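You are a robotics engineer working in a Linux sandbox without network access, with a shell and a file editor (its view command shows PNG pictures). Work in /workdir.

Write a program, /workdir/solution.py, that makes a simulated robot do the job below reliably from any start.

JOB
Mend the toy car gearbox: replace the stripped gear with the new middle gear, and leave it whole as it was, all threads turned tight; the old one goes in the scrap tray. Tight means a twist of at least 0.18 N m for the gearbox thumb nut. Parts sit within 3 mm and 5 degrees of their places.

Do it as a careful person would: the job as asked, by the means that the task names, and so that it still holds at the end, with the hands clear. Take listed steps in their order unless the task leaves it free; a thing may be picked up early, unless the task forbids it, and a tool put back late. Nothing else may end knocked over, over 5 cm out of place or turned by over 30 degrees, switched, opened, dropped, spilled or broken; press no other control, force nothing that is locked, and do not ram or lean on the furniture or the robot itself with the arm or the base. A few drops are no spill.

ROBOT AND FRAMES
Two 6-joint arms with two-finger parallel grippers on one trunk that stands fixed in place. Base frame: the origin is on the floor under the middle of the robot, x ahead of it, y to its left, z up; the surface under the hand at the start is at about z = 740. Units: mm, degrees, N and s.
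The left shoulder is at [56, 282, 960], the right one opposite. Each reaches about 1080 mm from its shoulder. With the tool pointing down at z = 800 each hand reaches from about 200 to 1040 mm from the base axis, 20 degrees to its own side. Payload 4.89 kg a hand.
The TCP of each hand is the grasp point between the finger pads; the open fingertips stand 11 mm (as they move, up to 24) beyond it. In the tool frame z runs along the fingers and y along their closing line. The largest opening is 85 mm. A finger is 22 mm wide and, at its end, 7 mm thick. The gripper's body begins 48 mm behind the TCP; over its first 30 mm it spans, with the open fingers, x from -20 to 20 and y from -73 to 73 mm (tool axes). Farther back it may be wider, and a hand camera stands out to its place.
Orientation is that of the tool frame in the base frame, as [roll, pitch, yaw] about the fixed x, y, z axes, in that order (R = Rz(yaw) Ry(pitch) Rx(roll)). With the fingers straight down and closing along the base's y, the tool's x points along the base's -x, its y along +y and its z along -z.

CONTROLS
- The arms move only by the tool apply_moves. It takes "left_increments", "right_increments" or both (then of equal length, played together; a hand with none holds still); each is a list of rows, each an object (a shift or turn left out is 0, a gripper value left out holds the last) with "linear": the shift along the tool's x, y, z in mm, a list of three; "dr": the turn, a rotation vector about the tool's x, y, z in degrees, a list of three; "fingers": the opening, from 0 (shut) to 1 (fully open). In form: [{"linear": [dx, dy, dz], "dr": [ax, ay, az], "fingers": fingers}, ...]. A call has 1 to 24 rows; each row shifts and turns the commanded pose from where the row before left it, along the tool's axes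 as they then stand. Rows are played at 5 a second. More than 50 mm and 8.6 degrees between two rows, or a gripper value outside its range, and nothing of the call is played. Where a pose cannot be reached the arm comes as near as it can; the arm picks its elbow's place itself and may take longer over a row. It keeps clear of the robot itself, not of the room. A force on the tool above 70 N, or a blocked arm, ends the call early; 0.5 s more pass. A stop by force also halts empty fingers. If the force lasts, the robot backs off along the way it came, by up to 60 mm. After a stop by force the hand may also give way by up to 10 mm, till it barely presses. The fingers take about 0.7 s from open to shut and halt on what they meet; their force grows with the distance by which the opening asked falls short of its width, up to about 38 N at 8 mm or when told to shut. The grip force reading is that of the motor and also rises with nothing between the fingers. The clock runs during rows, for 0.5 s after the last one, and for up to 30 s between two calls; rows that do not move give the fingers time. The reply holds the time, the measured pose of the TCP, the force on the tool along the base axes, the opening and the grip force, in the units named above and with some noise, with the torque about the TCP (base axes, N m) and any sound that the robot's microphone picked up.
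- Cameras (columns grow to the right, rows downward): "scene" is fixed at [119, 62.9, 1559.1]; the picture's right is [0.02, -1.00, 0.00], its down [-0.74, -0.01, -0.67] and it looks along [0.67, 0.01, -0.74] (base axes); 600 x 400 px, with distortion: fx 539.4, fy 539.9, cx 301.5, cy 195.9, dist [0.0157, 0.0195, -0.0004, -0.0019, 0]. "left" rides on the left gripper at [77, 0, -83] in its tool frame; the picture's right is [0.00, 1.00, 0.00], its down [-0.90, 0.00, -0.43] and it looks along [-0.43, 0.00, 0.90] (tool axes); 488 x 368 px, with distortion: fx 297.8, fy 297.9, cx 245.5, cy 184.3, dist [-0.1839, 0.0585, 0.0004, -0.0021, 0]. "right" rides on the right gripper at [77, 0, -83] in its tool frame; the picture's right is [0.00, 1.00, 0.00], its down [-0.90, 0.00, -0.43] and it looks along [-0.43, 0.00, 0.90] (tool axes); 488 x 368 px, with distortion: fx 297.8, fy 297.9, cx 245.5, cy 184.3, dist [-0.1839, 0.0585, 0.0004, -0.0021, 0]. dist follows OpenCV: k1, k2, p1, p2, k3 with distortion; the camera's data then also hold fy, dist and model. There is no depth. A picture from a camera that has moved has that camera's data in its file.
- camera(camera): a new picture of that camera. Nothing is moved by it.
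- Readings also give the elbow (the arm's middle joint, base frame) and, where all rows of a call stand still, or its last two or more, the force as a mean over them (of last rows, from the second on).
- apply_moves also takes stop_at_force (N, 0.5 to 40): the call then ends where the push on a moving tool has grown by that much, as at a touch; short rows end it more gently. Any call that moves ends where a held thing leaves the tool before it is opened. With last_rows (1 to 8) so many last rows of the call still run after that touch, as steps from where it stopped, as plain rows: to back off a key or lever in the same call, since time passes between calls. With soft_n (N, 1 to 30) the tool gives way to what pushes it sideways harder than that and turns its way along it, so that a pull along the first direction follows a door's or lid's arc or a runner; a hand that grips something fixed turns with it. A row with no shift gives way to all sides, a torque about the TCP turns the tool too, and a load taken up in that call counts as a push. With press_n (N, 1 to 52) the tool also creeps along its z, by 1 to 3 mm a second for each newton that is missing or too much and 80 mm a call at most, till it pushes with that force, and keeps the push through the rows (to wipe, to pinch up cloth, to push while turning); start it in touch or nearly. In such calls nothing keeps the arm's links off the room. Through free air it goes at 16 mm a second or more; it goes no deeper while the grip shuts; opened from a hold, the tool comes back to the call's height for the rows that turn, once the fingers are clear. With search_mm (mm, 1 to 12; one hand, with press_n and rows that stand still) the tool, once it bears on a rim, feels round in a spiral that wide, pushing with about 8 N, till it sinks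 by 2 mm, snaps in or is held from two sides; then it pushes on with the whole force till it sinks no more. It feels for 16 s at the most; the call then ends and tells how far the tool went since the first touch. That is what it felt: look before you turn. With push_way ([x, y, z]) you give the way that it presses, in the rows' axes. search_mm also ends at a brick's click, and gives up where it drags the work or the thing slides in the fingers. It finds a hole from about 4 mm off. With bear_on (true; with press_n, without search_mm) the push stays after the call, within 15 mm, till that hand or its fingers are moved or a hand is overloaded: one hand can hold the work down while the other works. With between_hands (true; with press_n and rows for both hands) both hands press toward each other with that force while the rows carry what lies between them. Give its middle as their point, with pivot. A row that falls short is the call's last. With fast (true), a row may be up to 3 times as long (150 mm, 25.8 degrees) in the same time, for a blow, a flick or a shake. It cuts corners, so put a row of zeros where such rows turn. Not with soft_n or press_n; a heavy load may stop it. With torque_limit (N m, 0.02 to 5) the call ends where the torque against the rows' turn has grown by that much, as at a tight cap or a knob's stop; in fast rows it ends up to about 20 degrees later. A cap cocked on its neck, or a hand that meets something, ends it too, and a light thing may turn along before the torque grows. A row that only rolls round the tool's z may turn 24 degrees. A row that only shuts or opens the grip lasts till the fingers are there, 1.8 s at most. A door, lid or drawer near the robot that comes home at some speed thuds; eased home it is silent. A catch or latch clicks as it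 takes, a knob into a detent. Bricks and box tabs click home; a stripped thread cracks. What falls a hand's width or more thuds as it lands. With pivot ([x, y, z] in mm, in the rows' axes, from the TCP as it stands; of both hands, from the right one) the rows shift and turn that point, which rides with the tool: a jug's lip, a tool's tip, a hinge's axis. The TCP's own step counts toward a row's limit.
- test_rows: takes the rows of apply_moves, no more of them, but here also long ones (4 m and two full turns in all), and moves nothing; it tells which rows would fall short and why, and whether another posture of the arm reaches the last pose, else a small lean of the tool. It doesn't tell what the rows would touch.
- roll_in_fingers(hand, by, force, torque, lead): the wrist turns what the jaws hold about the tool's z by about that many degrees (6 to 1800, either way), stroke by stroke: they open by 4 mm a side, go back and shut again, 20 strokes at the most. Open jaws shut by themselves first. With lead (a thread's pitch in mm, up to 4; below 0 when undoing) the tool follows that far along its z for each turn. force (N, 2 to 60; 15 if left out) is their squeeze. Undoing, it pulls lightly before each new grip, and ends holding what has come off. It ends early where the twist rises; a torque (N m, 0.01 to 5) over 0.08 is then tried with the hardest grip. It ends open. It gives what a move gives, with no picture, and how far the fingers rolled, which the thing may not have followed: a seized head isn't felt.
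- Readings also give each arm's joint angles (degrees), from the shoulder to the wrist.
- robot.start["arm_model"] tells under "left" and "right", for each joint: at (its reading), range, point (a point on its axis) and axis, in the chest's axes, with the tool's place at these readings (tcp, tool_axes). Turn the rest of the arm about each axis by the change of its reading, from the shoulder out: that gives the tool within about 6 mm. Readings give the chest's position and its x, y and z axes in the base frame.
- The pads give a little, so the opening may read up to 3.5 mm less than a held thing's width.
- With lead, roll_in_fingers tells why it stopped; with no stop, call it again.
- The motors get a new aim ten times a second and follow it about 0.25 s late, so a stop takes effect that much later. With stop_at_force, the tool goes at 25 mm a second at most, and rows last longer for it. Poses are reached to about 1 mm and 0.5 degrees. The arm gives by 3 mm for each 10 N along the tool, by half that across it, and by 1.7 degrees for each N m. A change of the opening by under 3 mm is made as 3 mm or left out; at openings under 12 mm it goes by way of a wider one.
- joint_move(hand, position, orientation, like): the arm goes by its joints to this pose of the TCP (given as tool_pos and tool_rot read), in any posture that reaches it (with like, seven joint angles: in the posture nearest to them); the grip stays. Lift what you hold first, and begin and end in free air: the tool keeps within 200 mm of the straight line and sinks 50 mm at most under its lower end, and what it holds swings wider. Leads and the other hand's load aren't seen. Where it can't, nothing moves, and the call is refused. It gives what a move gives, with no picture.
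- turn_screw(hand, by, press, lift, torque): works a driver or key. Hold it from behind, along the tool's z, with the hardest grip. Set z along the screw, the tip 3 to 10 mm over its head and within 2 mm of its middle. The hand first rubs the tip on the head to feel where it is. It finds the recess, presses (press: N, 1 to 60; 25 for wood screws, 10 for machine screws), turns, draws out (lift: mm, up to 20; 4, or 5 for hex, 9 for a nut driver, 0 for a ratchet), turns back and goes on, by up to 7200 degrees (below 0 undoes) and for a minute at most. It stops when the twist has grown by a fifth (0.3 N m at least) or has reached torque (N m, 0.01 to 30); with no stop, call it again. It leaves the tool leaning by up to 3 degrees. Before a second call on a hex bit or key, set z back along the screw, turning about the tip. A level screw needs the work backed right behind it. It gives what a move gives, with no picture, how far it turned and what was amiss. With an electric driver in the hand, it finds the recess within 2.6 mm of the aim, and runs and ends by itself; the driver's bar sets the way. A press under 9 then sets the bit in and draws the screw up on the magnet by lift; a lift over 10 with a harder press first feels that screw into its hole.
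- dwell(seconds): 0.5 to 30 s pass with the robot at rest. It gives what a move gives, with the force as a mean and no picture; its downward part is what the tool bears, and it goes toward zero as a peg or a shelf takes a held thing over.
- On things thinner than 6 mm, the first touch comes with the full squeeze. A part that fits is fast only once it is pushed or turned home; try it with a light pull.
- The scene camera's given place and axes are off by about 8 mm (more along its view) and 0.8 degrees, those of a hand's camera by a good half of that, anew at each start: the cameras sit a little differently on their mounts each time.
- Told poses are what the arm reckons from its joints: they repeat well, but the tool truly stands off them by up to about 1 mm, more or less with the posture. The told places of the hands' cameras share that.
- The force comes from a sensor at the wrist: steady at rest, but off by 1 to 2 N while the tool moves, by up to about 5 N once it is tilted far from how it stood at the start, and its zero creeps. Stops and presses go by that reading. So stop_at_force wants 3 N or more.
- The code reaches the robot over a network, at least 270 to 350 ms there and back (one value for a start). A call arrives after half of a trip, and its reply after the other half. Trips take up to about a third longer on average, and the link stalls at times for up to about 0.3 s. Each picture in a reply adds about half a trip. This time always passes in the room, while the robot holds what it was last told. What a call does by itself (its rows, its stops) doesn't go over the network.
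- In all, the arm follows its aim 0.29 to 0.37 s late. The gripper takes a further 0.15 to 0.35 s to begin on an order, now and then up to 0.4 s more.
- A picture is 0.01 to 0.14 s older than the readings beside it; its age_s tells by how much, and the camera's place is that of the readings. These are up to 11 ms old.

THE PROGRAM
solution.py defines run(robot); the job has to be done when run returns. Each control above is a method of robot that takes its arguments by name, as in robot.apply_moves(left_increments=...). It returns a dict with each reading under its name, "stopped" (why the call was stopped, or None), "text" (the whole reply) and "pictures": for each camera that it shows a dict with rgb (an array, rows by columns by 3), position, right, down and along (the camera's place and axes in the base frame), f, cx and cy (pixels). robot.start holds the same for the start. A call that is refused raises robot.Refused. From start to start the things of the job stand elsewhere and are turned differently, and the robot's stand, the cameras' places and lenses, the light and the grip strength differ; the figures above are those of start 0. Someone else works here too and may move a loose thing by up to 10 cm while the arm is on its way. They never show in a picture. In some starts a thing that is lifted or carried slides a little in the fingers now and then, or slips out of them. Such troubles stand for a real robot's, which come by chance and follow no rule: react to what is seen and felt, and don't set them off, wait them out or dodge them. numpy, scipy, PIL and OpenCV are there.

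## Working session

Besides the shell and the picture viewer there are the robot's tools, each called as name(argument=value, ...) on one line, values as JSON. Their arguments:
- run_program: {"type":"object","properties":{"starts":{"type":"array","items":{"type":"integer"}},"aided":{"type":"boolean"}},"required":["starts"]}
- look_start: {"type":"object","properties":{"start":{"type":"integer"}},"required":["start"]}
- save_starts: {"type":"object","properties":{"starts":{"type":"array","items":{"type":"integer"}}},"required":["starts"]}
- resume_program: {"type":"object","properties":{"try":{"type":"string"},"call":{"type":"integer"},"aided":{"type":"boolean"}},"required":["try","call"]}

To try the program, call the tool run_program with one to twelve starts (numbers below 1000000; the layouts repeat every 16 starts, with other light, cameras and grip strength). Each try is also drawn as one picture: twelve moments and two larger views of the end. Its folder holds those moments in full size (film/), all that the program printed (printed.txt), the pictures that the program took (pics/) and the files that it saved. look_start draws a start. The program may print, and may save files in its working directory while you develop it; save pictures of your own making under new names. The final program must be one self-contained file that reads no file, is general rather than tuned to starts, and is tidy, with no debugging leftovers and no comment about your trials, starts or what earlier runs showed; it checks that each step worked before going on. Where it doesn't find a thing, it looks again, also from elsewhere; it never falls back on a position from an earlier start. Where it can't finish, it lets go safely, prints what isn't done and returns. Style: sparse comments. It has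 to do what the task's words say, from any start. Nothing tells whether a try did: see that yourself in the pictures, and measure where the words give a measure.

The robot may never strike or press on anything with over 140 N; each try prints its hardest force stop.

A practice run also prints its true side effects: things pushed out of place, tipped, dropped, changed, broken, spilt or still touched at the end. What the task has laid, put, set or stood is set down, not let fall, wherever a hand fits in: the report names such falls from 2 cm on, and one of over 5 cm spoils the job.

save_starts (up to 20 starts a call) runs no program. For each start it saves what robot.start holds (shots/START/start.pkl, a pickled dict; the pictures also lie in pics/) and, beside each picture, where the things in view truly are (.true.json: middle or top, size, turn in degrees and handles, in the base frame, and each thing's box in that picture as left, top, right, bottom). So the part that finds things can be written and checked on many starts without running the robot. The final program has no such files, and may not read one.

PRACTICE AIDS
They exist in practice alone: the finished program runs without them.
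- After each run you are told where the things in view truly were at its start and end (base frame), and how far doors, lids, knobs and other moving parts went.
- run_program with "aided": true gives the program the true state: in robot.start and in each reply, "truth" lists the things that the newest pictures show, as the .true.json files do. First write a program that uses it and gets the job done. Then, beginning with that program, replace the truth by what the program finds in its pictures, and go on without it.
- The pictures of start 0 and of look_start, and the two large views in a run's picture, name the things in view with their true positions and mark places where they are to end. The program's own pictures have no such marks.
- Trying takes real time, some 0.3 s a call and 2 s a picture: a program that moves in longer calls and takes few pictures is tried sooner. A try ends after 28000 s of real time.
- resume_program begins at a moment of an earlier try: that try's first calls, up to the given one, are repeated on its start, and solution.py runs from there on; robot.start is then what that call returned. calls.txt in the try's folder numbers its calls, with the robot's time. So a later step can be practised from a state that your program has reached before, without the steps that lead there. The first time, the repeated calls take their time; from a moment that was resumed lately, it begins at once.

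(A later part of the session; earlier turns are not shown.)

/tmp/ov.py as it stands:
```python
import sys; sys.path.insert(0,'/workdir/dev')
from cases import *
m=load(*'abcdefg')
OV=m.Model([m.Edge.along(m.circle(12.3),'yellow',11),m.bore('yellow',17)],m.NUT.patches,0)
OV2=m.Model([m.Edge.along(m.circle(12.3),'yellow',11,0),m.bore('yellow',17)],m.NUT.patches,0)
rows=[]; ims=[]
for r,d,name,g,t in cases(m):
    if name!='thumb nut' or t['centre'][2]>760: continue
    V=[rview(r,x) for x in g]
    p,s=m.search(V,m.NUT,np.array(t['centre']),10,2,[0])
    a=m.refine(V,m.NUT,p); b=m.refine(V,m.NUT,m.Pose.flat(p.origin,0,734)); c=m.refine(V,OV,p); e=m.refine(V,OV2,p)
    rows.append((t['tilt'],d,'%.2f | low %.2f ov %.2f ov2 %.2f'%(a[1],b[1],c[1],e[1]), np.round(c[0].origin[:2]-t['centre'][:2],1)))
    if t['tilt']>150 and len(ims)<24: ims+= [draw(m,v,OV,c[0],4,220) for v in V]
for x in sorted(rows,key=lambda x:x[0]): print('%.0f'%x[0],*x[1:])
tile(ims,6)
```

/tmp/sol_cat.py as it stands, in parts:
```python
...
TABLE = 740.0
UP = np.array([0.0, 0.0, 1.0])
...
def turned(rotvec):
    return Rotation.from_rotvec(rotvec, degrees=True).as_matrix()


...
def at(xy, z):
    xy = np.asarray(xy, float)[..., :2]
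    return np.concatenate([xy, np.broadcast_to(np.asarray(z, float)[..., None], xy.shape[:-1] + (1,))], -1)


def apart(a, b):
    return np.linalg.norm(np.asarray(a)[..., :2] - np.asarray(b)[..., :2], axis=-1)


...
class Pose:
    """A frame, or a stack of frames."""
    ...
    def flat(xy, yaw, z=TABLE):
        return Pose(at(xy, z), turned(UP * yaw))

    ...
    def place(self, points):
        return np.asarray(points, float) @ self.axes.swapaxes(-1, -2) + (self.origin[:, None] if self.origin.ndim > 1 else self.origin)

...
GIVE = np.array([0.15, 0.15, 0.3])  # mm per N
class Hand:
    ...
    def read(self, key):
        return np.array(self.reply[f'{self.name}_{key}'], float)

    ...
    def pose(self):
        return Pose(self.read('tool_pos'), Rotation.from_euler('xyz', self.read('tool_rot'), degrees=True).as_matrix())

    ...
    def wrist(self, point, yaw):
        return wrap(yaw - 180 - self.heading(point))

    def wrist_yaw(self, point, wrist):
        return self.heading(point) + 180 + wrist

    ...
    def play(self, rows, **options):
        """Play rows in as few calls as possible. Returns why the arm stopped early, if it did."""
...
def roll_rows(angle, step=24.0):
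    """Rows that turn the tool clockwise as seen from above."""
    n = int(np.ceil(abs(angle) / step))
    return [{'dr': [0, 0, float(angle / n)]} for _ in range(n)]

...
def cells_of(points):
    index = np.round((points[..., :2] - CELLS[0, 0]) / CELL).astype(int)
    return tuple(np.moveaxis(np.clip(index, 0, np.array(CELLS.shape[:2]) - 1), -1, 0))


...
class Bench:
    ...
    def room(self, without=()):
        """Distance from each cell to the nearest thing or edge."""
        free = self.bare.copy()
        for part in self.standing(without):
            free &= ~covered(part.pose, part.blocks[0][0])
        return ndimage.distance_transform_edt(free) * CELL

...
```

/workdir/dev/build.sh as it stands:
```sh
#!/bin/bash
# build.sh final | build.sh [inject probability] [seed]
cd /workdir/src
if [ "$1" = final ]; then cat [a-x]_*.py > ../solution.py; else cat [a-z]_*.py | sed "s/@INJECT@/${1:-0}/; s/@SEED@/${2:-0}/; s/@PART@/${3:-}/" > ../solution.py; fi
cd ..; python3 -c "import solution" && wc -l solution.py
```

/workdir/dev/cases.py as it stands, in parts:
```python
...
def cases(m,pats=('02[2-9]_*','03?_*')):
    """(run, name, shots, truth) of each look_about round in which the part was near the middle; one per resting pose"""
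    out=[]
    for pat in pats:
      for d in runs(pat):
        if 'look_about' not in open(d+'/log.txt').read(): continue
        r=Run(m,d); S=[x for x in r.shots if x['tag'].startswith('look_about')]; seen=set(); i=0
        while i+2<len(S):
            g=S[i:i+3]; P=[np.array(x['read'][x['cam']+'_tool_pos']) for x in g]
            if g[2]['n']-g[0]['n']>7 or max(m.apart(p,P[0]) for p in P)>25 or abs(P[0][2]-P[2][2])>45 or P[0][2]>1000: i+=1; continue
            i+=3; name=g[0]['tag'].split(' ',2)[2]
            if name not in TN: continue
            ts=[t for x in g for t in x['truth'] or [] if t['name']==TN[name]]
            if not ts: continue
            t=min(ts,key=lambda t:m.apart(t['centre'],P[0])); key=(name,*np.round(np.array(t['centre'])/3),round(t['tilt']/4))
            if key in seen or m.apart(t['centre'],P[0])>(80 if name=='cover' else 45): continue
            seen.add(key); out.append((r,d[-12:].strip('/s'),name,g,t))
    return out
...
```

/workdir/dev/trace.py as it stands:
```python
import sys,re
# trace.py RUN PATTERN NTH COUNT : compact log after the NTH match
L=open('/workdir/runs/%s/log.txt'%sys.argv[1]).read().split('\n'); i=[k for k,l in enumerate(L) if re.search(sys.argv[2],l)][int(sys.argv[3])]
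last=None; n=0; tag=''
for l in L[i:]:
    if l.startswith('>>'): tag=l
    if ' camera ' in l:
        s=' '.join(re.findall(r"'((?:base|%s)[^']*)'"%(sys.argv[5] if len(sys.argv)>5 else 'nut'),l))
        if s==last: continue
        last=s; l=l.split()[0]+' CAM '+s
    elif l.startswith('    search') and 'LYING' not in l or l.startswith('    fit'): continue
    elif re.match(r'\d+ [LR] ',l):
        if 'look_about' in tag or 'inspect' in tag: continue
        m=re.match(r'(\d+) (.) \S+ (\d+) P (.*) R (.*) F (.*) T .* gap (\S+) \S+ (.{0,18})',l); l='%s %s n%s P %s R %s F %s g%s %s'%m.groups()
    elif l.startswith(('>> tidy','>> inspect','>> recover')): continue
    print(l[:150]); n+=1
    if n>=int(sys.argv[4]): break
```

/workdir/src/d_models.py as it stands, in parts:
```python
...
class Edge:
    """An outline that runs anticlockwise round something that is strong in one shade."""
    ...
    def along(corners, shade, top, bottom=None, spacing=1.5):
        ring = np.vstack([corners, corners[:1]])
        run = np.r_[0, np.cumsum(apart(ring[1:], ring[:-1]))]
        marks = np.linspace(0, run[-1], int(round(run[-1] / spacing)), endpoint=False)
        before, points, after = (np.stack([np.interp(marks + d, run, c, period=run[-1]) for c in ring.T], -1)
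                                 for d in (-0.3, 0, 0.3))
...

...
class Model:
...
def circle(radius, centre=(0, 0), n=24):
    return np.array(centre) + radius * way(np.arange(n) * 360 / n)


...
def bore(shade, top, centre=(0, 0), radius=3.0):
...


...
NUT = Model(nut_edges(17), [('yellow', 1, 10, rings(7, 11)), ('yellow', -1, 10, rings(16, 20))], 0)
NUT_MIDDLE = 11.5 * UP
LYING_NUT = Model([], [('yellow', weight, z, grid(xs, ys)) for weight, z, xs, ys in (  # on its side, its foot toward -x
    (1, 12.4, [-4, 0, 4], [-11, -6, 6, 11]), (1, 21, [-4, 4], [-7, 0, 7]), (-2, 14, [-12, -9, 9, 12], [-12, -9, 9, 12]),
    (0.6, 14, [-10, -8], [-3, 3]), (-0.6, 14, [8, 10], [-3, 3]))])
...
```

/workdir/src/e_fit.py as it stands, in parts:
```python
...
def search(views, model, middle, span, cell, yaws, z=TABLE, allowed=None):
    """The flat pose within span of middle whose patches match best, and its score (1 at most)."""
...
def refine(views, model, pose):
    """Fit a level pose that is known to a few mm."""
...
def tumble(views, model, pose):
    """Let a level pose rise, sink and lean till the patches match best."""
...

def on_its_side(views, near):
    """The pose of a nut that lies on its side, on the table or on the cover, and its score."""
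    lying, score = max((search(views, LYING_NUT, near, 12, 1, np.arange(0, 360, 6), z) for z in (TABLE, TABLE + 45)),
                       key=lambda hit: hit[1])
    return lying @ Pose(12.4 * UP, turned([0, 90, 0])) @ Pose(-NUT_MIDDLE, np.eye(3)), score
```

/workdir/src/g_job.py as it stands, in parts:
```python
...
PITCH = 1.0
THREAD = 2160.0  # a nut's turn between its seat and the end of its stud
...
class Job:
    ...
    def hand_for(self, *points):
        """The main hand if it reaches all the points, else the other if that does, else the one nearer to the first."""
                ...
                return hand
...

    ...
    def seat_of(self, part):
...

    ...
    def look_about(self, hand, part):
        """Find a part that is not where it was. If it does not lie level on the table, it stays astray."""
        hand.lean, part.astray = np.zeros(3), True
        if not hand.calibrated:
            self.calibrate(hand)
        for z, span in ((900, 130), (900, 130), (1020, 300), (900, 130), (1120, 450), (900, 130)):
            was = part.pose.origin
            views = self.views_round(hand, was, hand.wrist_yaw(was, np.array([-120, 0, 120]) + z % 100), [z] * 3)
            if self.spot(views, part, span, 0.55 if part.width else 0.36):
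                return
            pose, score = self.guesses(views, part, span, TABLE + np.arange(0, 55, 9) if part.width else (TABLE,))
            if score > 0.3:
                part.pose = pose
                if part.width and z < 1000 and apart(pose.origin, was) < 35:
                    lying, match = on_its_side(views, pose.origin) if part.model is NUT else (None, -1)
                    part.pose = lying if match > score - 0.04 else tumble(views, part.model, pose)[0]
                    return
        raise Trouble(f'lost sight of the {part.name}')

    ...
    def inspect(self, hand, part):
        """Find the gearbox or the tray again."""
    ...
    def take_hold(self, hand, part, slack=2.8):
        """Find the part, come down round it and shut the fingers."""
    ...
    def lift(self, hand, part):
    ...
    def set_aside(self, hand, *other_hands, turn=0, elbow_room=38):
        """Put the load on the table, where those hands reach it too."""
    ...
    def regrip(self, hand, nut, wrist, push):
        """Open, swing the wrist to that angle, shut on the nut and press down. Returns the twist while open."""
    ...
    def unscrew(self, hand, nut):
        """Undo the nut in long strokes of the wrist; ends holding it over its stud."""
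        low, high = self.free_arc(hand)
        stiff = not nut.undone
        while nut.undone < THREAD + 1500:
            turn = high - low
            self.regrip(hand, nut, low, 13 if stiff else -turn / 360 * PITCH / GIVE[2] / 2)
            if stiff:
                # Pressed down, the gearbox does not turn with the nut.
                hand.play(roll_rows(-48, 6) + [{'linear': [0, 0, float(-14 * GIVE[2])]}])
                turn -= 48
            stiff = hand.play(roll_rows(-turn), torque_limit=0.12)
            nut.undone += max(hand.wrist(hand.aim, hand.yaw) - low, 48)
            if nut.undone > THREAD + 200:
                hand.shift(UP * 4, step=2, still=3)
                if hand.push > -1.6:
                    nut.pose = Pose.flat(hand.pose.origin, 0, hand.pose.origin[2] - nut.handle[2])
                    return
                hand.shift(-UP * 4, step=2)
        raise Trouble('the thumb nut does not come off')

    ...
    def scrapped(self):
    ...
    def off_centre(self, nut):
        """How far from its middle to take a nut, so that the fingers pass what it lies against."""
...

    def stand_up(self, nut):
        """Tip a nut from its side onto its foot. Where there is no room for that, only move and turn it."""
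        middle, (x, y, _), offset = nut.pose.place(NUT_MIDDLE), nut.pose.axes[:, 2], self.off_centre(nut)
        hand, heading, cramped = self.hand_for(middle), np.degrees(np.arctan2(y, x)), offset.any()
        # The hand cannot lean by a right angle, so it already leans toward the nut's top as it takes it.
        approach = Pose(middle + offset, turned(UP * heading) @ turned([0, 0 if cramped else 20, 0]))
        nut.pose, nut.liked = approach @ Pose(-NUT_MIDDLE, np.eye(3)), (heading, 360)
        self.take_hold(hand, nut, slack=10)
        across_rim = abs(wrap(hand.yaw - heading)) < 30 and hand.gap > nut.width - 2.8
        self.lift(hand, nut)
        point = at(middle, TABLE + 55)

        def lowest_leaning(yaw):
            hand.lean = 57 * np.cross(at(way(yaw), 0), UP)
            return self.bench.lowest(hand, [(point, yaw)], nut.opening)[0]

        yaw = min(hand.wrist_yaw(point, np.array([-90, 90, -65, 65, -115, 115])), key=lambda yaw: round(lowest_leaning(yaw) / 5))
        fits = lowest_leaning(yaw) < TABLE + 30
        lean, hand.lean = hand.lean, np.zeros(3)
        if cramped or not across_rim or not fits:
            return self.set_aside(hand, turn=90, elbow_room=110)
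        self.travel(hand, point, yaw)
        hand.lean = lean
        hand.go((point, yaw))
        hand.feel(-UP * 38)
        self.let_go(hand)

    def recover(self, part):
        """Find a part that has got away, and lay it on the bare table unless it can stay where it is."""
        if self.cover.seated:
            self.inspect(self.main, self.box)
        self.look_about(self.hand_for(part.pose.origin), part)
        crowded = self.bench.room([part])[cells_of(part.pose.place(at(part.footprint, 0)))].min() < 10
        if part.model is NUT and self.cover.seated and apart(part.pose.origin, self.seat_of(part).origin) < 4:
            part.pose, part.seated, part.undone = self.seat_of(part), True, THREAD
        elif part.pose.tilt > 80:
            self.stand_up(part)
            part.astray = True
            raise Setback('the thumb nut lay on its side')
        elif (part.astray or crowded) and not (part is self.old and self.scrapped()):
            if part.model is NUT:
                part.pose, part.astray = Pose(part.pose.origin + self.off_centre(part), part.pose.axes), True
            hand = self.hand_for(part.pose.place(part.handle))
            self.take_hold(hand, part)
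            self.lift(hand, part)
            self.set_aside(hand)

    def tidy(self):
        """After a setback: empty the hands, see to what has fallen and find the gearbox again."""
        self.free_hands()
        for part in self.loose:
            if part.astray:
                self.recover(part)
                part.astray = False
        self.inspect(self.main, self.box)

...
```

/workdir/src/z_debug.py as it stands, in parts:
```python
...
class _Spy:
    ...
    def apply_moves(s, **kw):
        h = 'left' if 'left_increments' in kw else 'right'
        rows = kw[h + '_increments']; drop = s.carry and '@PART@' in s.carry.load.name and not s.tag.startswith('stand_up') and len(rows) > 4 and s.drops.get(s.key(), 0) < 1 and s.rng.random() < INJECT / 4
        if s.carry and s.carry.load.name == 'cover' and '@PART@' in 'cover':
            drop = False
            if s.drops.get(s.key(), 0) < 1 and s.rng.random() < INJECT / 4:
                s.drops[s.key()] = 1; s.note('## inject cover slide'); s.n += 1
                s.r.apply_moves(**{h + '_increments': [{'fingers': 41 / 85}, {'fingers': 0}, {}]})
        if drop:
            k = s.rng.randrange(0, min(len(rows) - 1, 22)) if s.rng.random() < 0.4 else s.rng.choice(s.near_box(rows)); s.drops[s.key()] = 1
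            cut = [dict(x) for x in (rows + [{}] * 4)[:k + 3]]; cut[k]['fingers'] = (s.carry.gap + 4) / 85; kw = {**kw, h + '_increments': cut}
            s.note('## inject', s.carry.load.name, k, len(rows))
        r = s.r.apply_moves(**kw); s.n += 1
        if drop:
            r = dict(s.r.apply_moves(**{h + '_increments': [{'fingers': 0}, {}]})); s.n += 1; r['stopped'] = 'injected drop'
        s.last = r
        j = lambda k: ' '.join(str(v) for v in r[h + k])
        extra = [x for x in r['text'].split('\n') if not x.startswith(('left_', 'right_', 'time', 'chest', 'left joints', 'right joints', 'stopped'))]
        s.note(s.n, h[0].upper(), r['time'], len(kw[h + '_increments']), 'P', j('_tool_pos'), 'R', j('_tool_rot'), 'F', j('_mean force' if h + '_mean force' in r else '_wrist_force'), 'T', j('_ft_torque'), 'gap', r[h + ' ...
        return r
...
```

```bash
cd /workdir; sed -i "s#if 'look_about' not in open(d+'/log.txt').read(): continue#if not os.path.exists(d+'/log.txt') or 'look_about' not in open(d+'/log.txt').read(): continue#" dev/cases.py; python3 /tmp/ov.py
```

```text
0 024_start6 0.97 | low 0.34 ov 0.55 ov2 0.37 [0.5 0.6]
0 024_start10 0.94 | low 0.51 ov 0.66 ov2 0.44 [ 0.8 -0.2]
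0 024_start13 0.88 | low 0.50 ov 0.64 ov2 0.48 [0.1 0. ]
0 027_start125 0.94 | low 0.48 ov 0.69 ov2 0.42 [1.4 0.1]
0 027_start125 0.97 | low 0.45 ov 0.66 ov2 0.45 [ 1.  -0.5]
0 036_start123 0.88 | low 0.53 ov 0.72 ov2 0.43 [0.9 0. ]
0 035_start123 0.95 | low 0.50 ov 0.69 ov2 0.45 [0.1 0.1]
0 036_start124 0.97 | low 0.44 ov 0.66 ov2 0.50 [-0.4  0.2]
0 036_start124 0.97 | low 0.44 ov 0.60 ov2 0.37 [0.  0.3]
0 035_start124 0.95 | low 0.47 ov 0.68 ov2 0.45 [-0.9  0.2]
0 036_start127 0.94 | low 0.49 ov 0.66 ov2 0.42 [ 0.2 -0.3]
0 036_start131 0.97 | low 0.39 ov 0.58 ov2 0.42 [-0.1 -0.2]
0 036_start131 0.98 | low 0.42 ov 0.61 ov2 0.44 [-0.7  0.1]
0 036_start131 0.98 | low 0.37 ov 0.60 ov2 0.43 [-0.3  0. ]
0 035_start131 0.98 | low 0.41 ov 0.62 ov2 0.40 [-0.6  0.2]
0 035_start131 0.95 | low 0.42 ov 0.58 ov2 0.42 [0.1 0.1]
0 035_start131 0.97 | low 0.39 ov 0.58 ov2 0.42 [0.3 0.1]
0 035_start218 0.94 | low 0.38 ov 0.57 ov2 0.42 [0.2 0.1]
0 036_start218 0.90 | low 0.28 ov 0.51 ov2 0.41 [-0.2 -0.1]
0 036_start218 0.95 | low 0.46 ov 0.68 ov2 0.43 [ 0.  -0.2]
34 024_start6 0.44 | low 0.35 ov 0.48 ov2 0.34 [ 4.1 -1.3]
44 024_start15 0.26 | low 0.33 ov 0.36 ov2 0.29 [ 2.6 -1. ]
44 035_start123 0.31 | low 0.34 ov 0.32 ov2 0.18 [ 0.8 -3.1]
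44 035_start123 0.40 | low 0.38 ov 0.32 ov2 0.16 [ 1.7 -2.2]
44 035_start123 0.29 | low 0.40 ov 0.37 ov2 0.26 [ 0.6 -3.2]
44 035_start127 0.33 | low 0.39 ov 0.38 ov2 0.30 [ 0.8 -3.8]
90 024_start1 0.12 | low 0.15 ov 0.18 ov2 0.11 [ 1.9 -1.9]
90 024_start2 0.12 | low 0.22 ov 0.21 ov2 0.17 [2.  1.1]
90 024_start7 0.12 | low 0.21 ov 0.18 ov2 0.15 [-1.  2.]
90 024_start7 0.11 | low 0.13 ov 0.15 ov2 0.17 [-2.2  0.7]
90 024_start10 0.10 | low 0.17 ov 0.16 ov2 0.09 [2.8 0.3]
90 024_start10 0.13 | low 0.17 ov 0.13 ov2 0.10 [ 2.9 -0.4]
90 024_start10 0.15 | low 0.15 ov 0.16 ov2 0.14 [ 2.2 -0. ]
90 027_start123 0.09 | low 0.13 ov 0.15 ov2 0.11 [ 2.4 -0.9]
90 027_start124 0.11 | low 0.13 ov 0.12 ov2 0.11 [-1.   1.7]
90 027_start127 0.13 | low 0.14 ov 0.14 ov2 0.16 [1.1 2.2]
90 027_start131 0.16 | low 0.16 ov 0.15 ov2 0.16 [-1.   4.7]
90 027_start131 0.09 | low 0.15 ov 0.16 ov2 0.13 [1.  1.2]
90 027_start131 0.09 | low 0.15 ov 0.14 ov2 0.08 [0.1 1.7]
90 027_start131 0.12 | low 0.16 ov 0.14 ov2 0.13 [0.1 1.7]
90 036_start123 0.13 | low 0.16 ov 0.14 ov2 0.10 [ 2.5 -0.2]
90 036_start123 0.11 | low 0.15 ov 0.13 ov2 0.11 [0.7 0.9]
90 036_start123 0.13 | low 0.18 ov 0.18 ov2 0.21 [0.3 2.5]
90 036_start123 0.10 | low 0.13 ov 0.13 ov2 0.12 [-0.  -1.6]
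90 036_start123 0.12 | low 0.14 ov 0.17 ov2 0.12 [ 1.4 -2.1]
90 035_start123 0.11 | low 0.18 ov 0.18 ov2 0.16 [ 0.4 -2.4]
90 035_start123 0.10 | low 0.14 ov 0.14 ov2 0.13 [-1.2 -0.4]
90 035_start123 0.10 | low 0.14 ov 0.15 ov2 0.11 [-0.7 -2.4]
90 035_start127 0.18 | low 0.20 ov 0.16 ov2 0.15 [1.  0.9]
90 035_start127 0.10 | low 0.17 ov 0.17 ov2 0.14 [-3.  -0.9]
90 035_start127 0.12 | low 0.20 ov 0.19 ov2 0.16 [ 0.4 -2.6]
90 035_start127 0.13 | low 0.20 ov 0.18 ov2 0.15 [2.7 1. ]
90 035_start127 0.15 | low 0.17 ov 0.12 ov2 0.10 [0.9 1.8]
90 035_start127 0.15 | low 0.15 ov 0.14 ov2 0.11 [-1.9  1.6]
90 035_start127 0.13 | low 0.17 ov 0.14 ov2 0.12 [0.9 1.3]
90 036_start127 0.13 | low 0.20 ov 0.14 ov2 0.13 [ 1.6 -1.9]
90 035_start131 0.14 | low 0.13 ov 0.14 ov2 0.10 [2.3 2.1]
90 035_start131 0.13 | low 0.16 ov 0.14 ov2 0.14 [-2.4  2.1]
90 035_start131 0.16 | low 0.16 ov 0.17 ov2 0.15 [-1.7 -1.1]
90 036_start218 0.11 | low 0.14 ov 0.10 ov2 0.10 [-1.  -3.6]
90 036_start218 0.15 | low 0.16 ov 0.15 ov2 0.10 [ 2.1 -0.7]
180 036_start123 0.31 | low 0.55 ov 0.56 ov2 0.42 [0.3 0.3]
180 036_start123 0.38 | low 0.64 ov 0.72 ov2 0.49 [0.6 0.1]
180 035_start123 0.39 | low 0.66 ov 0.64 ov2 0.46 [0.4 0.3]
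180 036_start127 0.40 | low 0.51 ov 0.60 ov2 0.48 [0.3 0.2]
180 036_start209 0.33 | low 0.55 ov 0.60 ov2 0.42 [ 0.6 -0.1]
180 035_start209 0.33 | low 0.58 ov 0.61 ov2 0.40 [ 0.5 -0.4]
180 035_start209 0.31 | low 0.46 ov 0.62 ov2 0.45 [0.  0.5]
180 036_start218 0.50 | low 0.66 ov 0.68 ov2 0.49 [0.3 0.7]
180 036_start218 0.37 | low 0.67 ov 0.64 ov2 0.39 [0.5 0.3]
```

```bash
cd /workdir; for s in 127 218 123; do echo == $s; grep " camera " runs/036_start$s/log.txt | grep -o "'nut[^']*'" | awk '{k=$2" "$3" "$4" "$6; if(!(k in seen))print k; seen[k]=1}' | grep -v "t0'" ; grep " camera " runs/036_start$s/log.txt | tail -1 | grep -o "'nut[^']*'"; done
```

```text
== 127
544 -368 752 t90'
460 120 748 t180'
467 100 748 t180'
565 15 799 t180'
566 15 793 t180'
562 15 793 t180'
'nut 562 15 793 y-117 t180'
'nut 570 -64 793 y-161 t0'
== 218
773 71 748 t180'
769 77 748 t180'
681 -232 752 t90'
631 -149 752 t90'
757 24 814 t180'
755 25 793 t180'
749 29 793 t180'
'nut 749 29 793 y0 t180'
'nut 709 -41 793 y-140 t0'
== 123
900 -146 752 t90'
881 -27 752 t90'
875 -39 748 t180'
810 -100 748 t180'
851 -109 748 t180'
680 -248 815 t180'
677 -249 805 t90'
660 -317 748 t180'
642 -247 793 t180'
628 -186 815 t180'
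556 -127 752 t90'
392 -60 752 t90'
397 -63 752 t90'
'nut 674 -252 793 y140 t0'
'nut 623 -191 793 y-113 t0'
```

View /tmp/m1.png

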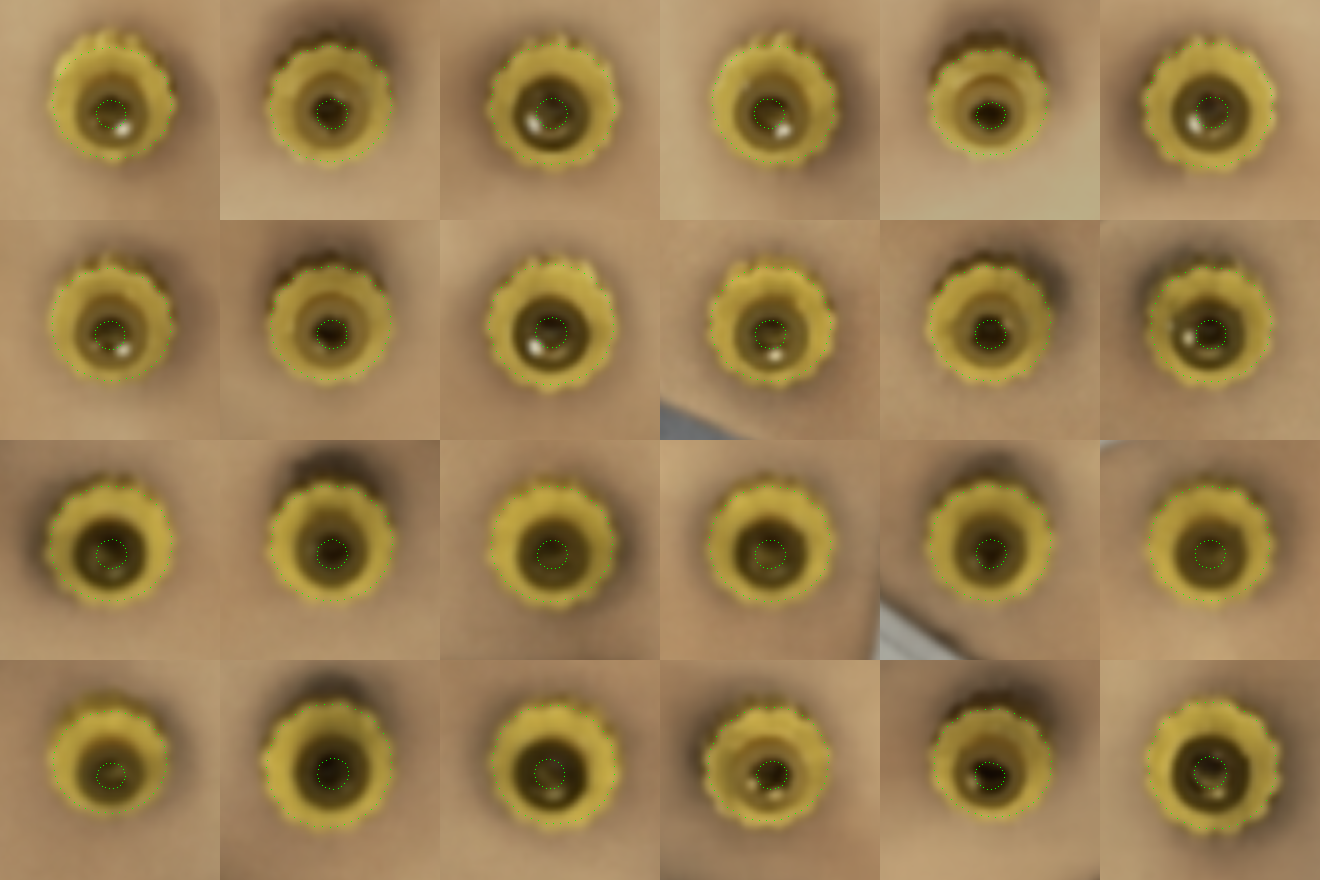

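```bash
cd /workdir; python3 - <<'EOF'
def edit(p,*pairs):
    s=open(p).read()
    for a,b in pairs:
        assert s.count(a)==1,(s.count(a),a); s=s.replace(a,b)
    open(p,'w').write(s)
s=open('src/g_job.py').read()
old_rec=s[s.index('    def recover(self, part):'):s.index('    def tidy(self):')]
edit('src/g_job.py',
('''        stiff = not nut.undone
        while nut.undone < THREAD + 1500:
            turn = high - low
            self.regrip(hand, nut, low, 13 if stiff else -turn / 360 * PITCH / GIVE[2] / 2)
            if stiff:
                # Pressed down, the gearbox does not turn with the nut.
''','''        first = True
        while nut.undone < THREAD + 1500:
            turn = high - low
            self.regrip(hand, nut, low, 13 if first else -turn / 360 * PITCH / GIVE[2] / 2)
            if first:
                # Pressed down, the gearbox does not turn with the nut while that is tight.
'''),
('''                turn -= 48
            stiff = hand.play(roll_rows(-turn), torque_limit=0.12)
            nut.undone += max(hand.wrist(hand.aim, hand.yaw) - low, 48)
''','''                turn, first = turn - 48, False
            hand.play(roll_rows(-turn))
            nut.undone += high - low
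'''),
('''                    lying, match = on_its_side(views, pose.origin) if part.model is NUT else (None, -1)
                    part.pose = lying if match > score - 0.04 else tumble(views, part.model, pose)[0]
''','''                    fallen = fallen_nut(views, pose.origin, score) if part.model is NUT else None
                    part.pose = fallen or tumble(views, part.model, pose)[0]
'''),
('''    def stand_up(self, nut):
        """Tip a nut from its side onto its foot. Where there is no room for that, only move and turn it."""
        middle, (x, y, _), offset = nut.pose.place(NUT_MIDDLE), nut.pose.axes[:, 2], self.off_centre(nut)
        hand, heading, cramped = self.hand_for(middle), np.degrees(np.arctan2(y, x)), offset.any()
''','''    def tip_over(self, nut):
        """Tip a nut from its top onto its side, or from there onto its foot. With no room for that, only move and turn it."""
        middle, (x, y, z), offset = nut.pose.place(NUT_MIDDLE), nut.pose.axes[:, 2], self.off_centre(nut)
        hand, cramped = self.hand_for(middle), offset.any()
        heading = np.degrees(np.arctan2(y, x)) if z > -0.5 else hand.wrist_yaw(middle, 0)
'''),
(old_rec,'''    def recover(self, part):
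        """Find a part that has got away, and handle it till it lies level on the open table, unless it can stay."""
        is_nut = part.model is NUT
        if self.cover.seated:
            self.inspect(self.main, self.box)
        for _ in range(8 if is_nut else 2):
            self.look_about(self.hand_for(part.pose.origin), part)
            crowded = self.bench.room([part])[cells_of(part.pose.place(at(part.footprint, 0)))].min() < 10
            if is_nut and self.cover.seated and apart(part.pose.origin, self.seat_of(part).origin) < 4:
                part.pose, part.seated, part.undone = self.seat_of(part), True, THREAD
            if part.seated or not (part.astray or crowded) or part is self.old and self.scrapped():
                break
            if part.pose.tilt > 80:
                self.tip_over(part)
                continue
            if is_nut:
                part.pose, part.astray = Pose(part.pose.origin + self.off_centre(part), part.pose.axes), True
            hand = self.hand_for(part.pose.place(part.handle))
            self.take_hold(hand, part)
            self.lift(hand, part)
            self.set_aside(hand)
        part.astray = False

'''),
('''                self.recover(part)
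                part.astray = False
''','''                self.recover(part)
'''))
s=open('src/e_fit.py').read()
edit('src/e_fit.py',(s[s.index('def on_its_side'):],'''def fallen_nut(views, near, rival):
    """The pose of a nut that lies on its top, or on its side if that matches about as well as the rival score."""
    overturned, share = refine(views, OVERTURNED_NUT, Pose.flat(near, 0))
    if share > 0.52:
        return overturned @ Pose(17 * UP, turned([0, 180, 0]))
    lying, score = max((search(views, LYING_NUT, near, 12, 1, np.arange(0, 360, 6), z) for z in (TABLE, TABLE + 45)),
                       key=lambda hit: hit[1])
    if score > rival - 0.04:
        return lying @ Pose(12.4 * UP, turned([0, 90, 0])) @ Pose(-NUT_MIDDLE, np.eye(3))
    return None
'''))
edit('src/d_models.py',('NUT_MIDDLE = 11.5 * UP\n','''NUT_MIDDLE = 11.5 * UP
OVERTURNED_NUT = Model([Edge.along(circle(12.3), 'yellow', 11), bore('yellow', 17)], NUT.patches, 0)
'''))
edit('src/y_hooks.py',("'stand_up'","'tip_over'"))
edit('src/z_debug.py',("'stand_up'","'tip_over'"))
EOF
dev/build.sh 4 3 nut
cat > dev/ends.py <<'EOF'
import sys,glob,re
# last seen state of the nuts, and the recoveries, per try
for d in sorted(glob.glob('/workdir/runs/%s_*'%sys.argv[1]),key=lambda d:int(d.split('start')[1])):
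    L=open(d+'/log.txt').read().split('\n'); cams=[l for l in L if ' camera ' in l]
    ev=''.join('D' if l.startswith('## inject') else 'T' if l.startswith('>> tip_over') else '!' if l.startswith('!!') and 'slipped' not in l else '' for l in L)
    print(d[-12:],ev,re.findall(r"'((?:nut|base)[^']*)'",cams[-1]))
EOF
```

```text
1537 solution.py
```

run_program(starts=[127,131,209,218,123,100,101,102], aided=true)

```text
start 127: the program ran to its end; ended at 673 s after 257 calls; force stops 0; side effects: drive nut0 on the floor; picture: runs/037_start127/film.png
truly, at the start (base frame, mm): gearbox base middle [567.0, -25.0, 766.0], turned -174.0 degrees; middle gear middle [517.0, -207.0, 750.0], turned -9.0 degrees; drive gear middle [517.0, -30.0, 782.0], turned -174.0 degrees; gearbox cover middle [567.0, -25.0, 793.0], turned -174.0 degrees; gearbox thumb nut middle [562.0, 15.0, 793.0], turned -174.0 degrees; gearbox thumb nut middle [571.0, -64.0, 793.0], turned -174.0 degrees; scrap tray inside top [354.0, -170.0, 744.0], turned -135.0 degrees; gearbox leaflet middle [794.0, -368.0, 873.0], turned -117.0 degrees; scrap tray middle [354.0, -170.0, 751.0], turned -135.0 degrees; circuit breaker middle [845.0, 39.0, 777.0], turned -135.0 degrees
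truly, at the end (base frame, mm): gearbox base middle [567.0, -25.0, 766.0], turned -170.0 degrees; middle gear middle [517.0, -209.0, 750.0], turned -9.0 degrees; drive gear middle [517.0, -34.0, 782.0], turned -171.0 degrees; gearbox cover middle [568.0, -25.0, 793.0], turned -170.0 degrees; gearbox thumb nut middle [489.0, -128.0, 748.0], turned -7.0 degrees; scrap tray inside top [354.0, -170.0, 744.0], turned -135.0 degrees
the thumb nut slipped out of the fingers; trying again
the fingers did not get hold of the thumb nut; trying again
the thumb nut slipped out of the fingers; trying again
the fingers did not get hold of the thumb nut; trying again
Stopped: lost sight of the thumb nut. Not done: take off the thumb nut; take off the cover; take off the drive gear; put the stripped gear in the scrap tray; fit the new gear; fit the drive gear; fit the cover; screw the thumb nut tight; screw the thumb nut tight; slide the gearbox back to where it stood.

start 131: the program ran to its end; ended at 1304 s after 525 calls; force stops 0; side effects: none; picture: runs/037_start131/film.png
truly, at the start (base frame, mm): gearbox base middle [736.0, 18.0, 766.0], turned 44.0 degrees; middle gear middle [807.0, -141.0, 750.0], turned -28.0 degrees; drive gear middle [773.0, 54.0, 782.0], turned 44.0 degrees; gearbox cover middle [736.0, 18.0, 793.0], turned 44.0 degrees; gearbox thumb nut middle [765.0, -10.0, 793.0], turned 44.0 degrees; gearbox thumb nut middle [709.0, 48.0, 793.0], turned 44.0 degrees; scrap tray inside top [930.0, 120.0, 744.0], turned 90.0 degrees; circuit breaker middle [730.0, -375.0, 777.0], turned 90.0 degrees; earth leakage switch middle [610.0, -420.0, 777.0], turned 90.0 degrees; circuit breaker middle [737.0, -425.0, 777.0], turned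 90.0 degrees; blank module middle [612.0, -490.0, 773.0], turned 90.0 degrees; circuit breaker middle [732.0, -475.0, 777.0], turned 90.0 degrees; circuit breaker middle [735.0, -525.0, 777.0], turned 90.0 degrees; main switch middle [615.0, -560.0, 777.0], turned 90.0 degrees; gearbox leaflet middle [461.0, -48.0, 873.0], turned 97.0 degrees; circuit breaker middle [738.0, -575.0, 777.0], turned 90.0 degrees
truly, at the end (base frame, mm): gearbox base middle [744.0, 25.0, 766.0], turned 67.0 degrees; drive gear middle [765.0, 72.0, 782.0], turned 5.0 degrees; gearbox cover middle [745.0, 25.0, 793.0], turned 67.0 degrees; gearbox thumb nut middle [781.0, 11.0, 793.0], turned -158.0 degrees; gearbox thumb nut middle [708.0, 42.0, 793.0], turned 120.0 degrees; stripped gear middle [929.0, 120.0, 754.0], turned 122.0 degrees; scrap tray inside top [930.0, 120.0, 744.0], turned 90.0 degrees; fuse box leaflet middle [411.0, -795.0, 873.0], turned 90.0 degrees; blank module middle [612.0, -490.0, 773.0], turned 90.0 degrees; main switch middle [615.0, -560.0, 777.0], turned 90.0 degrees; earth leakage switch middle [610.0, -420.0, 777.0], turned 90.0 degrees
the thumb nut slipped out of the fingers; trying again
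the thumb nut slipped out of the fingers; trying again
the cover has slid in the fingers; trying again
the thumb nut slipped out of the fingers; trying again
the thumb nut slipped out of the fingers; trying again

start 209: the program ran to its end; ended at 1825 s after 742 calls; force stops 0; side effects: none; picture: runs/037_start209/film.png
truly, at the start (base frame, mm): gearbox base middle [631.0, -186.0, 766.0], turned -113.0 degrees; middle gear middle [707.0, 95.0, 750.0], turned 117.0 degrees; drive gear middle [612.0, -233.0, 782.0], turned -113.0 degrees; gearbox cover middle [631.0, -186.0, 793.0], turned -113.0 degrees; gearbox thumb nut middle [594.0, -171.0, 793.0], turned -113.0 degrees; gearbox thumb nut middle [668.0, -202.0, 793.0], turned -113.0 degrees; scrap tray inside top [389.0, -134.0, 744.0], turned -135.0 degrees; gearbox leaflet middle [861.0, -337.0, 873.0], turned -123.0 degrees; scrap tray middle [389.0, -134.0, 751.0], turned -135.0 degrees
truly, at the end (base frame, mm): gearbox base middle [631.0, -186.0, 766.0], turned -113.0 degrees; middle gear middle [626.0, -198.0, 768.0], turned 106.0 degrees; drive gear middle [611.0, -233.0, 782.0], turned -100.0 degrees; gearbox cover middle [631.0, -186.0, 793.0], turned -113.0 degrees; gearbox thumb nut middle [594.0, -172.0, 793.0], turned -50.0 degrees; gearbox thumb nut middle [667.0, -203.0, 793.0], turned -46.0 degrees; stripped gear middle [389.0, -134.0, 754.0], turned -93.0 degrees; scrap tray inside top [389.0, -134.0, 744.0], turned -135.0 degrees
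the thumb nut slipped out of the fingers; trying again
the thumb nut slipped out of the fingers; trying again
the fingers did not get hold of the thumb nut; trying again
the thumb nut slipped out of the fingers; trying again
the thumb nut does not lie level; trying again
the thumb nut slipped out of the fingers; trying again

start 218: the program ran to its end; ended at 1386 s after 542 calls; force stops 0; side effects: none; picture: runs/037_start218/film.png
truly, at the start (base frame, mm): gearbox base middle [731.0, -7.0, 766.0], turned 150.0 degrees; middle gear middle [811.0, 130.0, 750.0], turned 176.0 degrees; drive gear middle [686.0, 18.0, 782.0], turned 150.0 degrees; gearbox cover middle [731.0, -7.0, 793.0], turned 150.0 degrees; gearbox thumb nut middle [750.0, 28.0, 793.0], turned 150.0 degrees; gearbox thumb nut middle [710.0, -41.0, 793.0], turned 150.0 degrees; scrap tray inside top [495.0, -28.0, 744.0], turned -135.0 degrees; circuit breaker middle [986.0, 180.0, 777.0], turned -135.0 degrees; circuit breaker middle [1017.0, 221.0, 777.0], turned -135.0 degrees; scrap tray middle [495.0, -28.0, 751.0], turned -135.0 degrees; circuit breaker middle [1056.0, 252.0, 777.0], turned -135.0 degrees
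truly, at the end (base frame, mm): gearbox base middle [730.0, -6.0, 766.0], turned 150.0 degrees; first gear middle [752.0, -18.0, 758.0], turned 151.0 degrees; middle gear middle [719.0, 1.0, 768.0], turned 8.0 degrees; drive gear middle [686.0, 20.0, 782.0], turned 70.0 degrees; gearbox cover middle [731.0, -6.0, 793.0], turned 150.0 degrees; gearbox thumb nut middle [749.0, 30.0, 793.0], turned -99.0 degrees; gearbox thumb nut middle [709.0, -40.0, 793.0], turned -179.0 degrees; stripped gear middle [495.0, -28.0, 754.0], turned 162.0 degrees; scrap tray inside top [495.0, -28.0, 744.0], turned -135.0 degrees
the thumb nut slipped out of the fingers; trying again
the thumb nut slipped out of the fingers; trying again
the thumb nut slipped out of the fingers; trying again
the thumb nut slipped out of the fingers; trying again

start 123: the program ran to its end; ended at 1697 s after 676 calls; force stops 0; side effects: none; picture: runs/037_start123/film.png
truly, at the start (base frame, mm): gearbox base middle [650.0, -221.0, 766.0], turned -140.0 degrees; middle gear middle [732.0, -73.0, 750.0], turned 56.0 degrees; drive gear middle [611.0, -253.0, 782.0], turned -140.0 degrees; gearbox cover middle [650.0, -221.0, 793.0], turned -140.0 degrees; gearbox thumb nut middle [624.0, -191.0, 793.0], turned -140.0 degrees; gearbox thumb nut middle [675.0, -252.0, 793.0], turned -140.0 degrees; scrap tray inside top [583.0, -39.0, 744.0], turned -65.0 degrees; scrap tray middle [583.0, -39.0, 751.0], turned -65.0 degrees; gearbox leaflet middle [858.0, -341.0, 873.0], turned -140.0 degrees
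truly, at the end (base frame, mm): gearbox base middle [649.0, -221.0, 766.0], turned -140.0 degrees; middle gear middle [639.0, -229.0, 768.0], turned -3.0 degrees; drive gear middle [610.0, -254.0, 782.0], turned -152.0 degrees; gearbox cover middle [650.0, -221.0, 793.0], turned -140.0 degrees; gearbox thumb nut middle [622.0, -191.0, 793.0], turned -151.0 degrees; gearbox thumb nut middle [673.0, -252.0, 793.0], turned -18.0 degrees; stripped gear middle [582.0, -38.0, 754.0], turned -117.0 degrees; scrap tray inside top [582.0, -38.0, 744.0], turned -66.0 degrees
the thumb nut slipped out of the fingers; trying again
the thumb nut slipped out of the fingers; trying again
the drive gear does not go into its place; trying again
the thumb nut slipped out of the fingers; trying again
the thumb nut slipped out of the fingers; trying again
the thumb nut slipped out of the fingers; trying again

start 100: the program ran to its end; ended at 1080 s after 458 calls; force stops 0; side effects: none; picture: runs/037_start100/film.png
truly, at the start (base frame, mm): gearbox base middle [623.0, -90.0, 766.0], turned 170.0 degrees; middle gear middle [783.0, 36.0, 750.0], turned 103.0 degrees; drive gear middle [573.0, -81.0, 782.0], turned 170.0 degrees; gearbox cover middle [623.0, -90.0, 793.0], turned 170.0 degrees; gearbox thumb nut middle [629.0, -50.0, 793.0], turned 170.0 degrees; gearbox thumb nut middle [615.0, -129.0, 793.0], turned 170.0 degrees; scrap tray inside top [389.0, -63.0, 744.0], turned -135.0 degrees; gearbox leaflet middle [819.0, -236.0, 873.0], turned -134.0 degrees; scrap tray middle [389.0, -63.0, 751.0], turned -135.0 degrees
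truly, at the end (base frame, mm): gearbox base middle [622.0, -91.0, 766.0], turned 170.0 degrees; middle gear middle [610.0, -89.0, 768.0], turned 53.0 degrees; drive gear middle [572.0, -82.0, 782.0], turned 171.0 degrees; gearbox cover middle [623.0, -90.0, 793.0], turned 170.0 degrees; gearbox thumb nut middle [629.0, -51.0, 793.0], turned 94.0 degrees; gearbox thumb nut middle [614.0, -130.0, 793.0], turned -135.0 degrees; stripped gear middle [389.0, -63.0, 754.0], turned 177.0 degrees; scrap tray inside top [389.0, -63.0, 744.0], turned -135.0 degrees
the thumb nut slipped out of the fingers; trying again
the thumb nut slipped out of the fingers; trying again
the thumb nut slipped out of the fingers; trying again
the thumb nut slipped out of the fingers; trying again

start 101: the program ran to its end; ended at 1653 s after 657 calls; force stops 0; side effects: none; picture: runs/037_start101/film.png
truly, at the start (base frame, mm): gearbox base middle [829.0, -23.0, 766.0], turned -85.0 degrees; middle gear middle [870.0, 186.0, 750.0], turned 147.0 degrees; drive gear middle [833.0, -74.0, 782.0], turned -85.0 degrees; gearbox cover middle [829.0, -23.0, 793.0], turned -85.0 degrees; gearbox thumb nut middle [789.0, -27.0, 793.0], turned -85.0 degrees; gearbox thumb nut middle [869.0, -21.0, 793.0], turned -85.0 degrees; scrap tray inside top [620.0, -170.0, 744.0], turned -90.0 degrees; circuit breaker middle [820.0, 325.0, 777.0], turned -90.0 degrees; circuit breaker middle [813.0, 375.0, 777.0], turned -90.0 degrees; scrap tray middle [620.0, -170.0, 751.0], turned -90.0 degrees; circuit breaker middle [818.0, 425.0, 777.0], turned -90.0 degrees; circuit breaker middle [815.0, 475.0, 777.0], turned -90.0 degrees; earth leakage switch middle [940.0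, 370.0, 777.0], turned -90.0 degrees; circuit breaker middle [812.0, 525.0, 777.0], turned -90.0 degrees; blank module middle [938.0, 440.0, 773.0], turned -90.0 degrees
truly, at the end (base frame, mm): gearbox base middle [829.0, -23.0, 766.0], turned -85.0 degrees; first gear middle [827.0, 2.0, 758.0], turned -85.0 degrees; middle gear middle [830.0, -36.0, 768.0], turned 96.0 degrees; drive gear middle [833.0, -74.0, 782.0], turned -46.0 degrees; gearbox cover middle [829.0, -23.0, 793.0], turned -85.0 degrees; gearbox thumb nut middle [789.0, -28.0, 793.0], turned -37.0 degrees; gearbox thumb nut middle [869.0, -21.0, 793.0], turned 72.0 degrees; stripped gear middle [620.0, -171.0, 754.0], turned -93.0 degrees; scrap tray inside top [620.0, -170.0, 744.0], turned -90.0 degrees
the thumb nut slipped out of the fingers; trying again
the thumb nut slipped out of the fingers; trying again
the thumb nut slipped out of the fingers; trying again
the thumb nut slipped out of the fingers; trying again

start 102: the program ran to its end; ended at 1251 s after 500 calls; force stops 0; side effects: none; picture: runs/037_start102/film.png
truly, at the start (base frame, mm): gearbox base middle [696.0, -126.0, 766.0], turned -104.0 degrees; middle gear middle [690.0, 135.0, 750.0], turned 168.0 degrees; drive gear middle [683.0, -176.0, 782.0], turned -104.0 degrees; gearbox cover middle [696.0, -126.0, 793.0], turned -104.0 degrees; gearbox thumb nut middle [656.0, -118.0, 793.0], turned -104.0 degrees; gearbox thumb nut middle [734.0, -137.0, 793.0], turned -104.0 degrees; scrap tray inside top [495.0, -28.0, 744.0], turned -135.0 degrees; scrap tray middle [495.0, -28.0, 751.0], turned -135.0 degrees; gearbox leaflet middle [930.0, -219.0, 873.0], turned -139.0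 degrees
truly, at the end (base frame, mm): gearbox base middle [682.0, -127.0, 766.0], turned -43.0 degrees; middle gear middle [692.0, -136.0, 768.0], turned 99.0 degrees; drive gear middle [719.0, -162.0, 782.0], turned -41.0 degrees; gearbox cover middle [682.0, -126.0, 793.0], turned -43.0 degrees; gearbox thumb nut middle [656.0, -157.0, 793.0], turned 4.0 degrees; gearbox thumb nut middle [710.0, -98.0, 793.0], turned 21.0 degrees; stripped gear middle [495.0, -28.0, 754.0], turned -28.0 degrees; scrap tray inside top [495.0, -28.0, 744.0], turned -135.0 degrees
the thumb nut slipped out of the fingers; trying again
the thumb nut slipped out of the fingers; trying again
the thumb nut slipped out of the fingers; trying again
the fingers did not get hold of the thumb nut; trying again
the thumb nut slipped out of the fingers; trying again
```

```bash
cd /workdir; python3 dev/ends.py 037; bases(){ grep -n "camera" runs/$1/log.txt | python3 -c "
import sys,re
p=None
for l in sys.stdin:
    m=re.search(r\"'base (\S+) (\S+) \S+ y(\S+)\",l)
    if m:
        k=tuple(map(int,m.groups()))
        if p is None or max(abs(a-b) for a,b in zip(k,p))>3: print(l.split()[0],k,end=' ; '); p=k
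print()"; }; bases 037_start131; bases 037_start102; python3 dev/trace.py 037_start127 '## inject' 1 40 | grep -v "n2 P" | cut -c1-125
```

```text
037_start100 DDDTD ['base 622 -91 766 y170 t0', 'nut 629 -51 793 y94 t0', 'nut 614 -130 793 y-135 t0']
037_start101 DDTTTTTTTDDTTT ['base 829 -23 766 y-85 t0', 'nut 789 -28 793 y-37 t0', 'nut 869 -21 793 y72 t0']
037_start102 DDD!D ['base 682 -127 766 y-43 t0', 'nut 656 -157 793 y4 t0', 'nut 710 -98 793 y21 t0']
037_start123 DDTTT!DTTTTTTTTD ['base 649 -221 766 y-140 t0', 'nut 622 -191 793 y-151 t0', 'nut 673 -252 793 y-18 t0']
037_start127 D!DT!! ['base 567 -25 766 y-170 t0', 'nut 794 1036 12 y-88 t90', 'nut 489 -128 748 y-7 t0']
037_start131 DD!DD ['base 744 25 766 y67 t0', 'nut 781 11 793 y-158 t0', 'nut 708 42 793 y120 t0']
037_start209 DTTTDTTT!TTTTTTTTD!TD ['base 631 -186 766 y-113 t0', 'nut 594 -172 793 y-50 t0', 'nut 667 -203 793 y-46 t0']
037_start218 DDTTTDTTTD ['base 730 -6 766 y150 t0', 'nut 749 30 793 y-99 t0', 'nut 709 -40 793 y-179 t0']
5:4 (736, 18, 44) ; 148:96 (744, 30, 67) ; 741:450 (743, 26, 68) ; 
5:4 (696, -126, -104) ; 142:90 (695, -147, -70) ; 267:165 (683, -130, -42) ; 
## inject thumb nut 3 15
153 R n6 P 510.6 42.0 828.2 R 179.9 0.1 17.0 F 0.32 0.06 0.17 g0.0 injected drop ['he
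!! set_aside Setback('the thumb nut slipped out of the fingers')
154 R n3 P 510.6 42.0 828.2 R 179.9 0.1 17.0 F 0.33 0.07 0.18 g40.0  
155 R n4 P 510.4 41.8 869.9 R 179.9 0.1 17.0 F 0.0 0.4 -0.2 g40.0  
158 CAM base 567 -25 766 y-170 t0 nut 794 1036 12 y-88 t90 nut 489 -128 748 y-7 t0
>> look_about right thumb nut
    search LYING_NUT -> (912.6 125.0 740.0 y-150.0 t0.0) score 0.30
    search LYING_NUT -> (904.6 104.0 785.0 y-138.0 t0.0) score 0.50
>> tip_over thumb nut
>> take_hold left thumb nut
>> calibrate left
195 R n24 P 398.8 -519.4 1149.7 R 179.8 0.0 -179.8 F 0.3 0.5 0.4 g85.2  
196 R n1 P 399.2 -519.8 1149.6 R -180.0 -0.2 180.0 F 0.17 0.56 0.16 g85.2  
197 L n24 P 480.6 258.6 1015.4 R 180.0 0.0 98.4 F 0.0 -0.3 -0.2 g85.2  
198 L n24 P 564.8 -13.7 876.1 R 180.0 0.0 13.5 F 0.5 -0.6 0.0 g85.2  
201 L n14 P 568.0 -25.0 930.2 R -180.0 -0.2 99.9 F 0.1 -0.5 -0.3 g85.2  
203 L n14 P 568.0 -24.9 870.3 R -179.9 0.0 -170.1 F 0.2 -0.9 0.2 g85.2  
205 L n14 P 568.1 -24.9 930.1 R -179.9 0.2 -80.4 F -0.4 -0.5 -0.3 g85.2  
207 L n24 P 801.4 58.8 874.8 R 167.0 15.5 -178.0 F 0.2 -1.1 0.0 g52.4  
208 L n9 P 890.3 90.7 853.4 R 160.5 4.9 146.0 F -0.3 -0.7 -0.5 g52.4  
209 L n3 P 889.6 90.0 853.5 R 160.5 5.0 146.0 F -0.16 -0.76 -0.27 g52.4  
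210 L n8 P 893.8 94.7 837.1 R 160.6 5.0 146.1 F -0.8 -1.0 2.2 g52.4 stopped in row 6 (
211 L n4 P 894.6 95.4 837.0 R 160.6 5.0 146.1 F 0.0 0.1 1.7 g52.4 stopped in row 3 (
212 L n3 P 894.5 95.2 837.1 R 160.6 5.0 146.1 F 0.88 -0.62 2.04 g48.0  
213 L n4 P 894.3 95.2 879.0 R 160.5 4.9 146.0 F 0.2 -0.8 -0.7 g48.4  
!! take_hold Setback('the fingers did not get hold of the thumb nut')
>> look_about left thumb nut
!! look_about Trouble('lost sight of the thumb nut')
```

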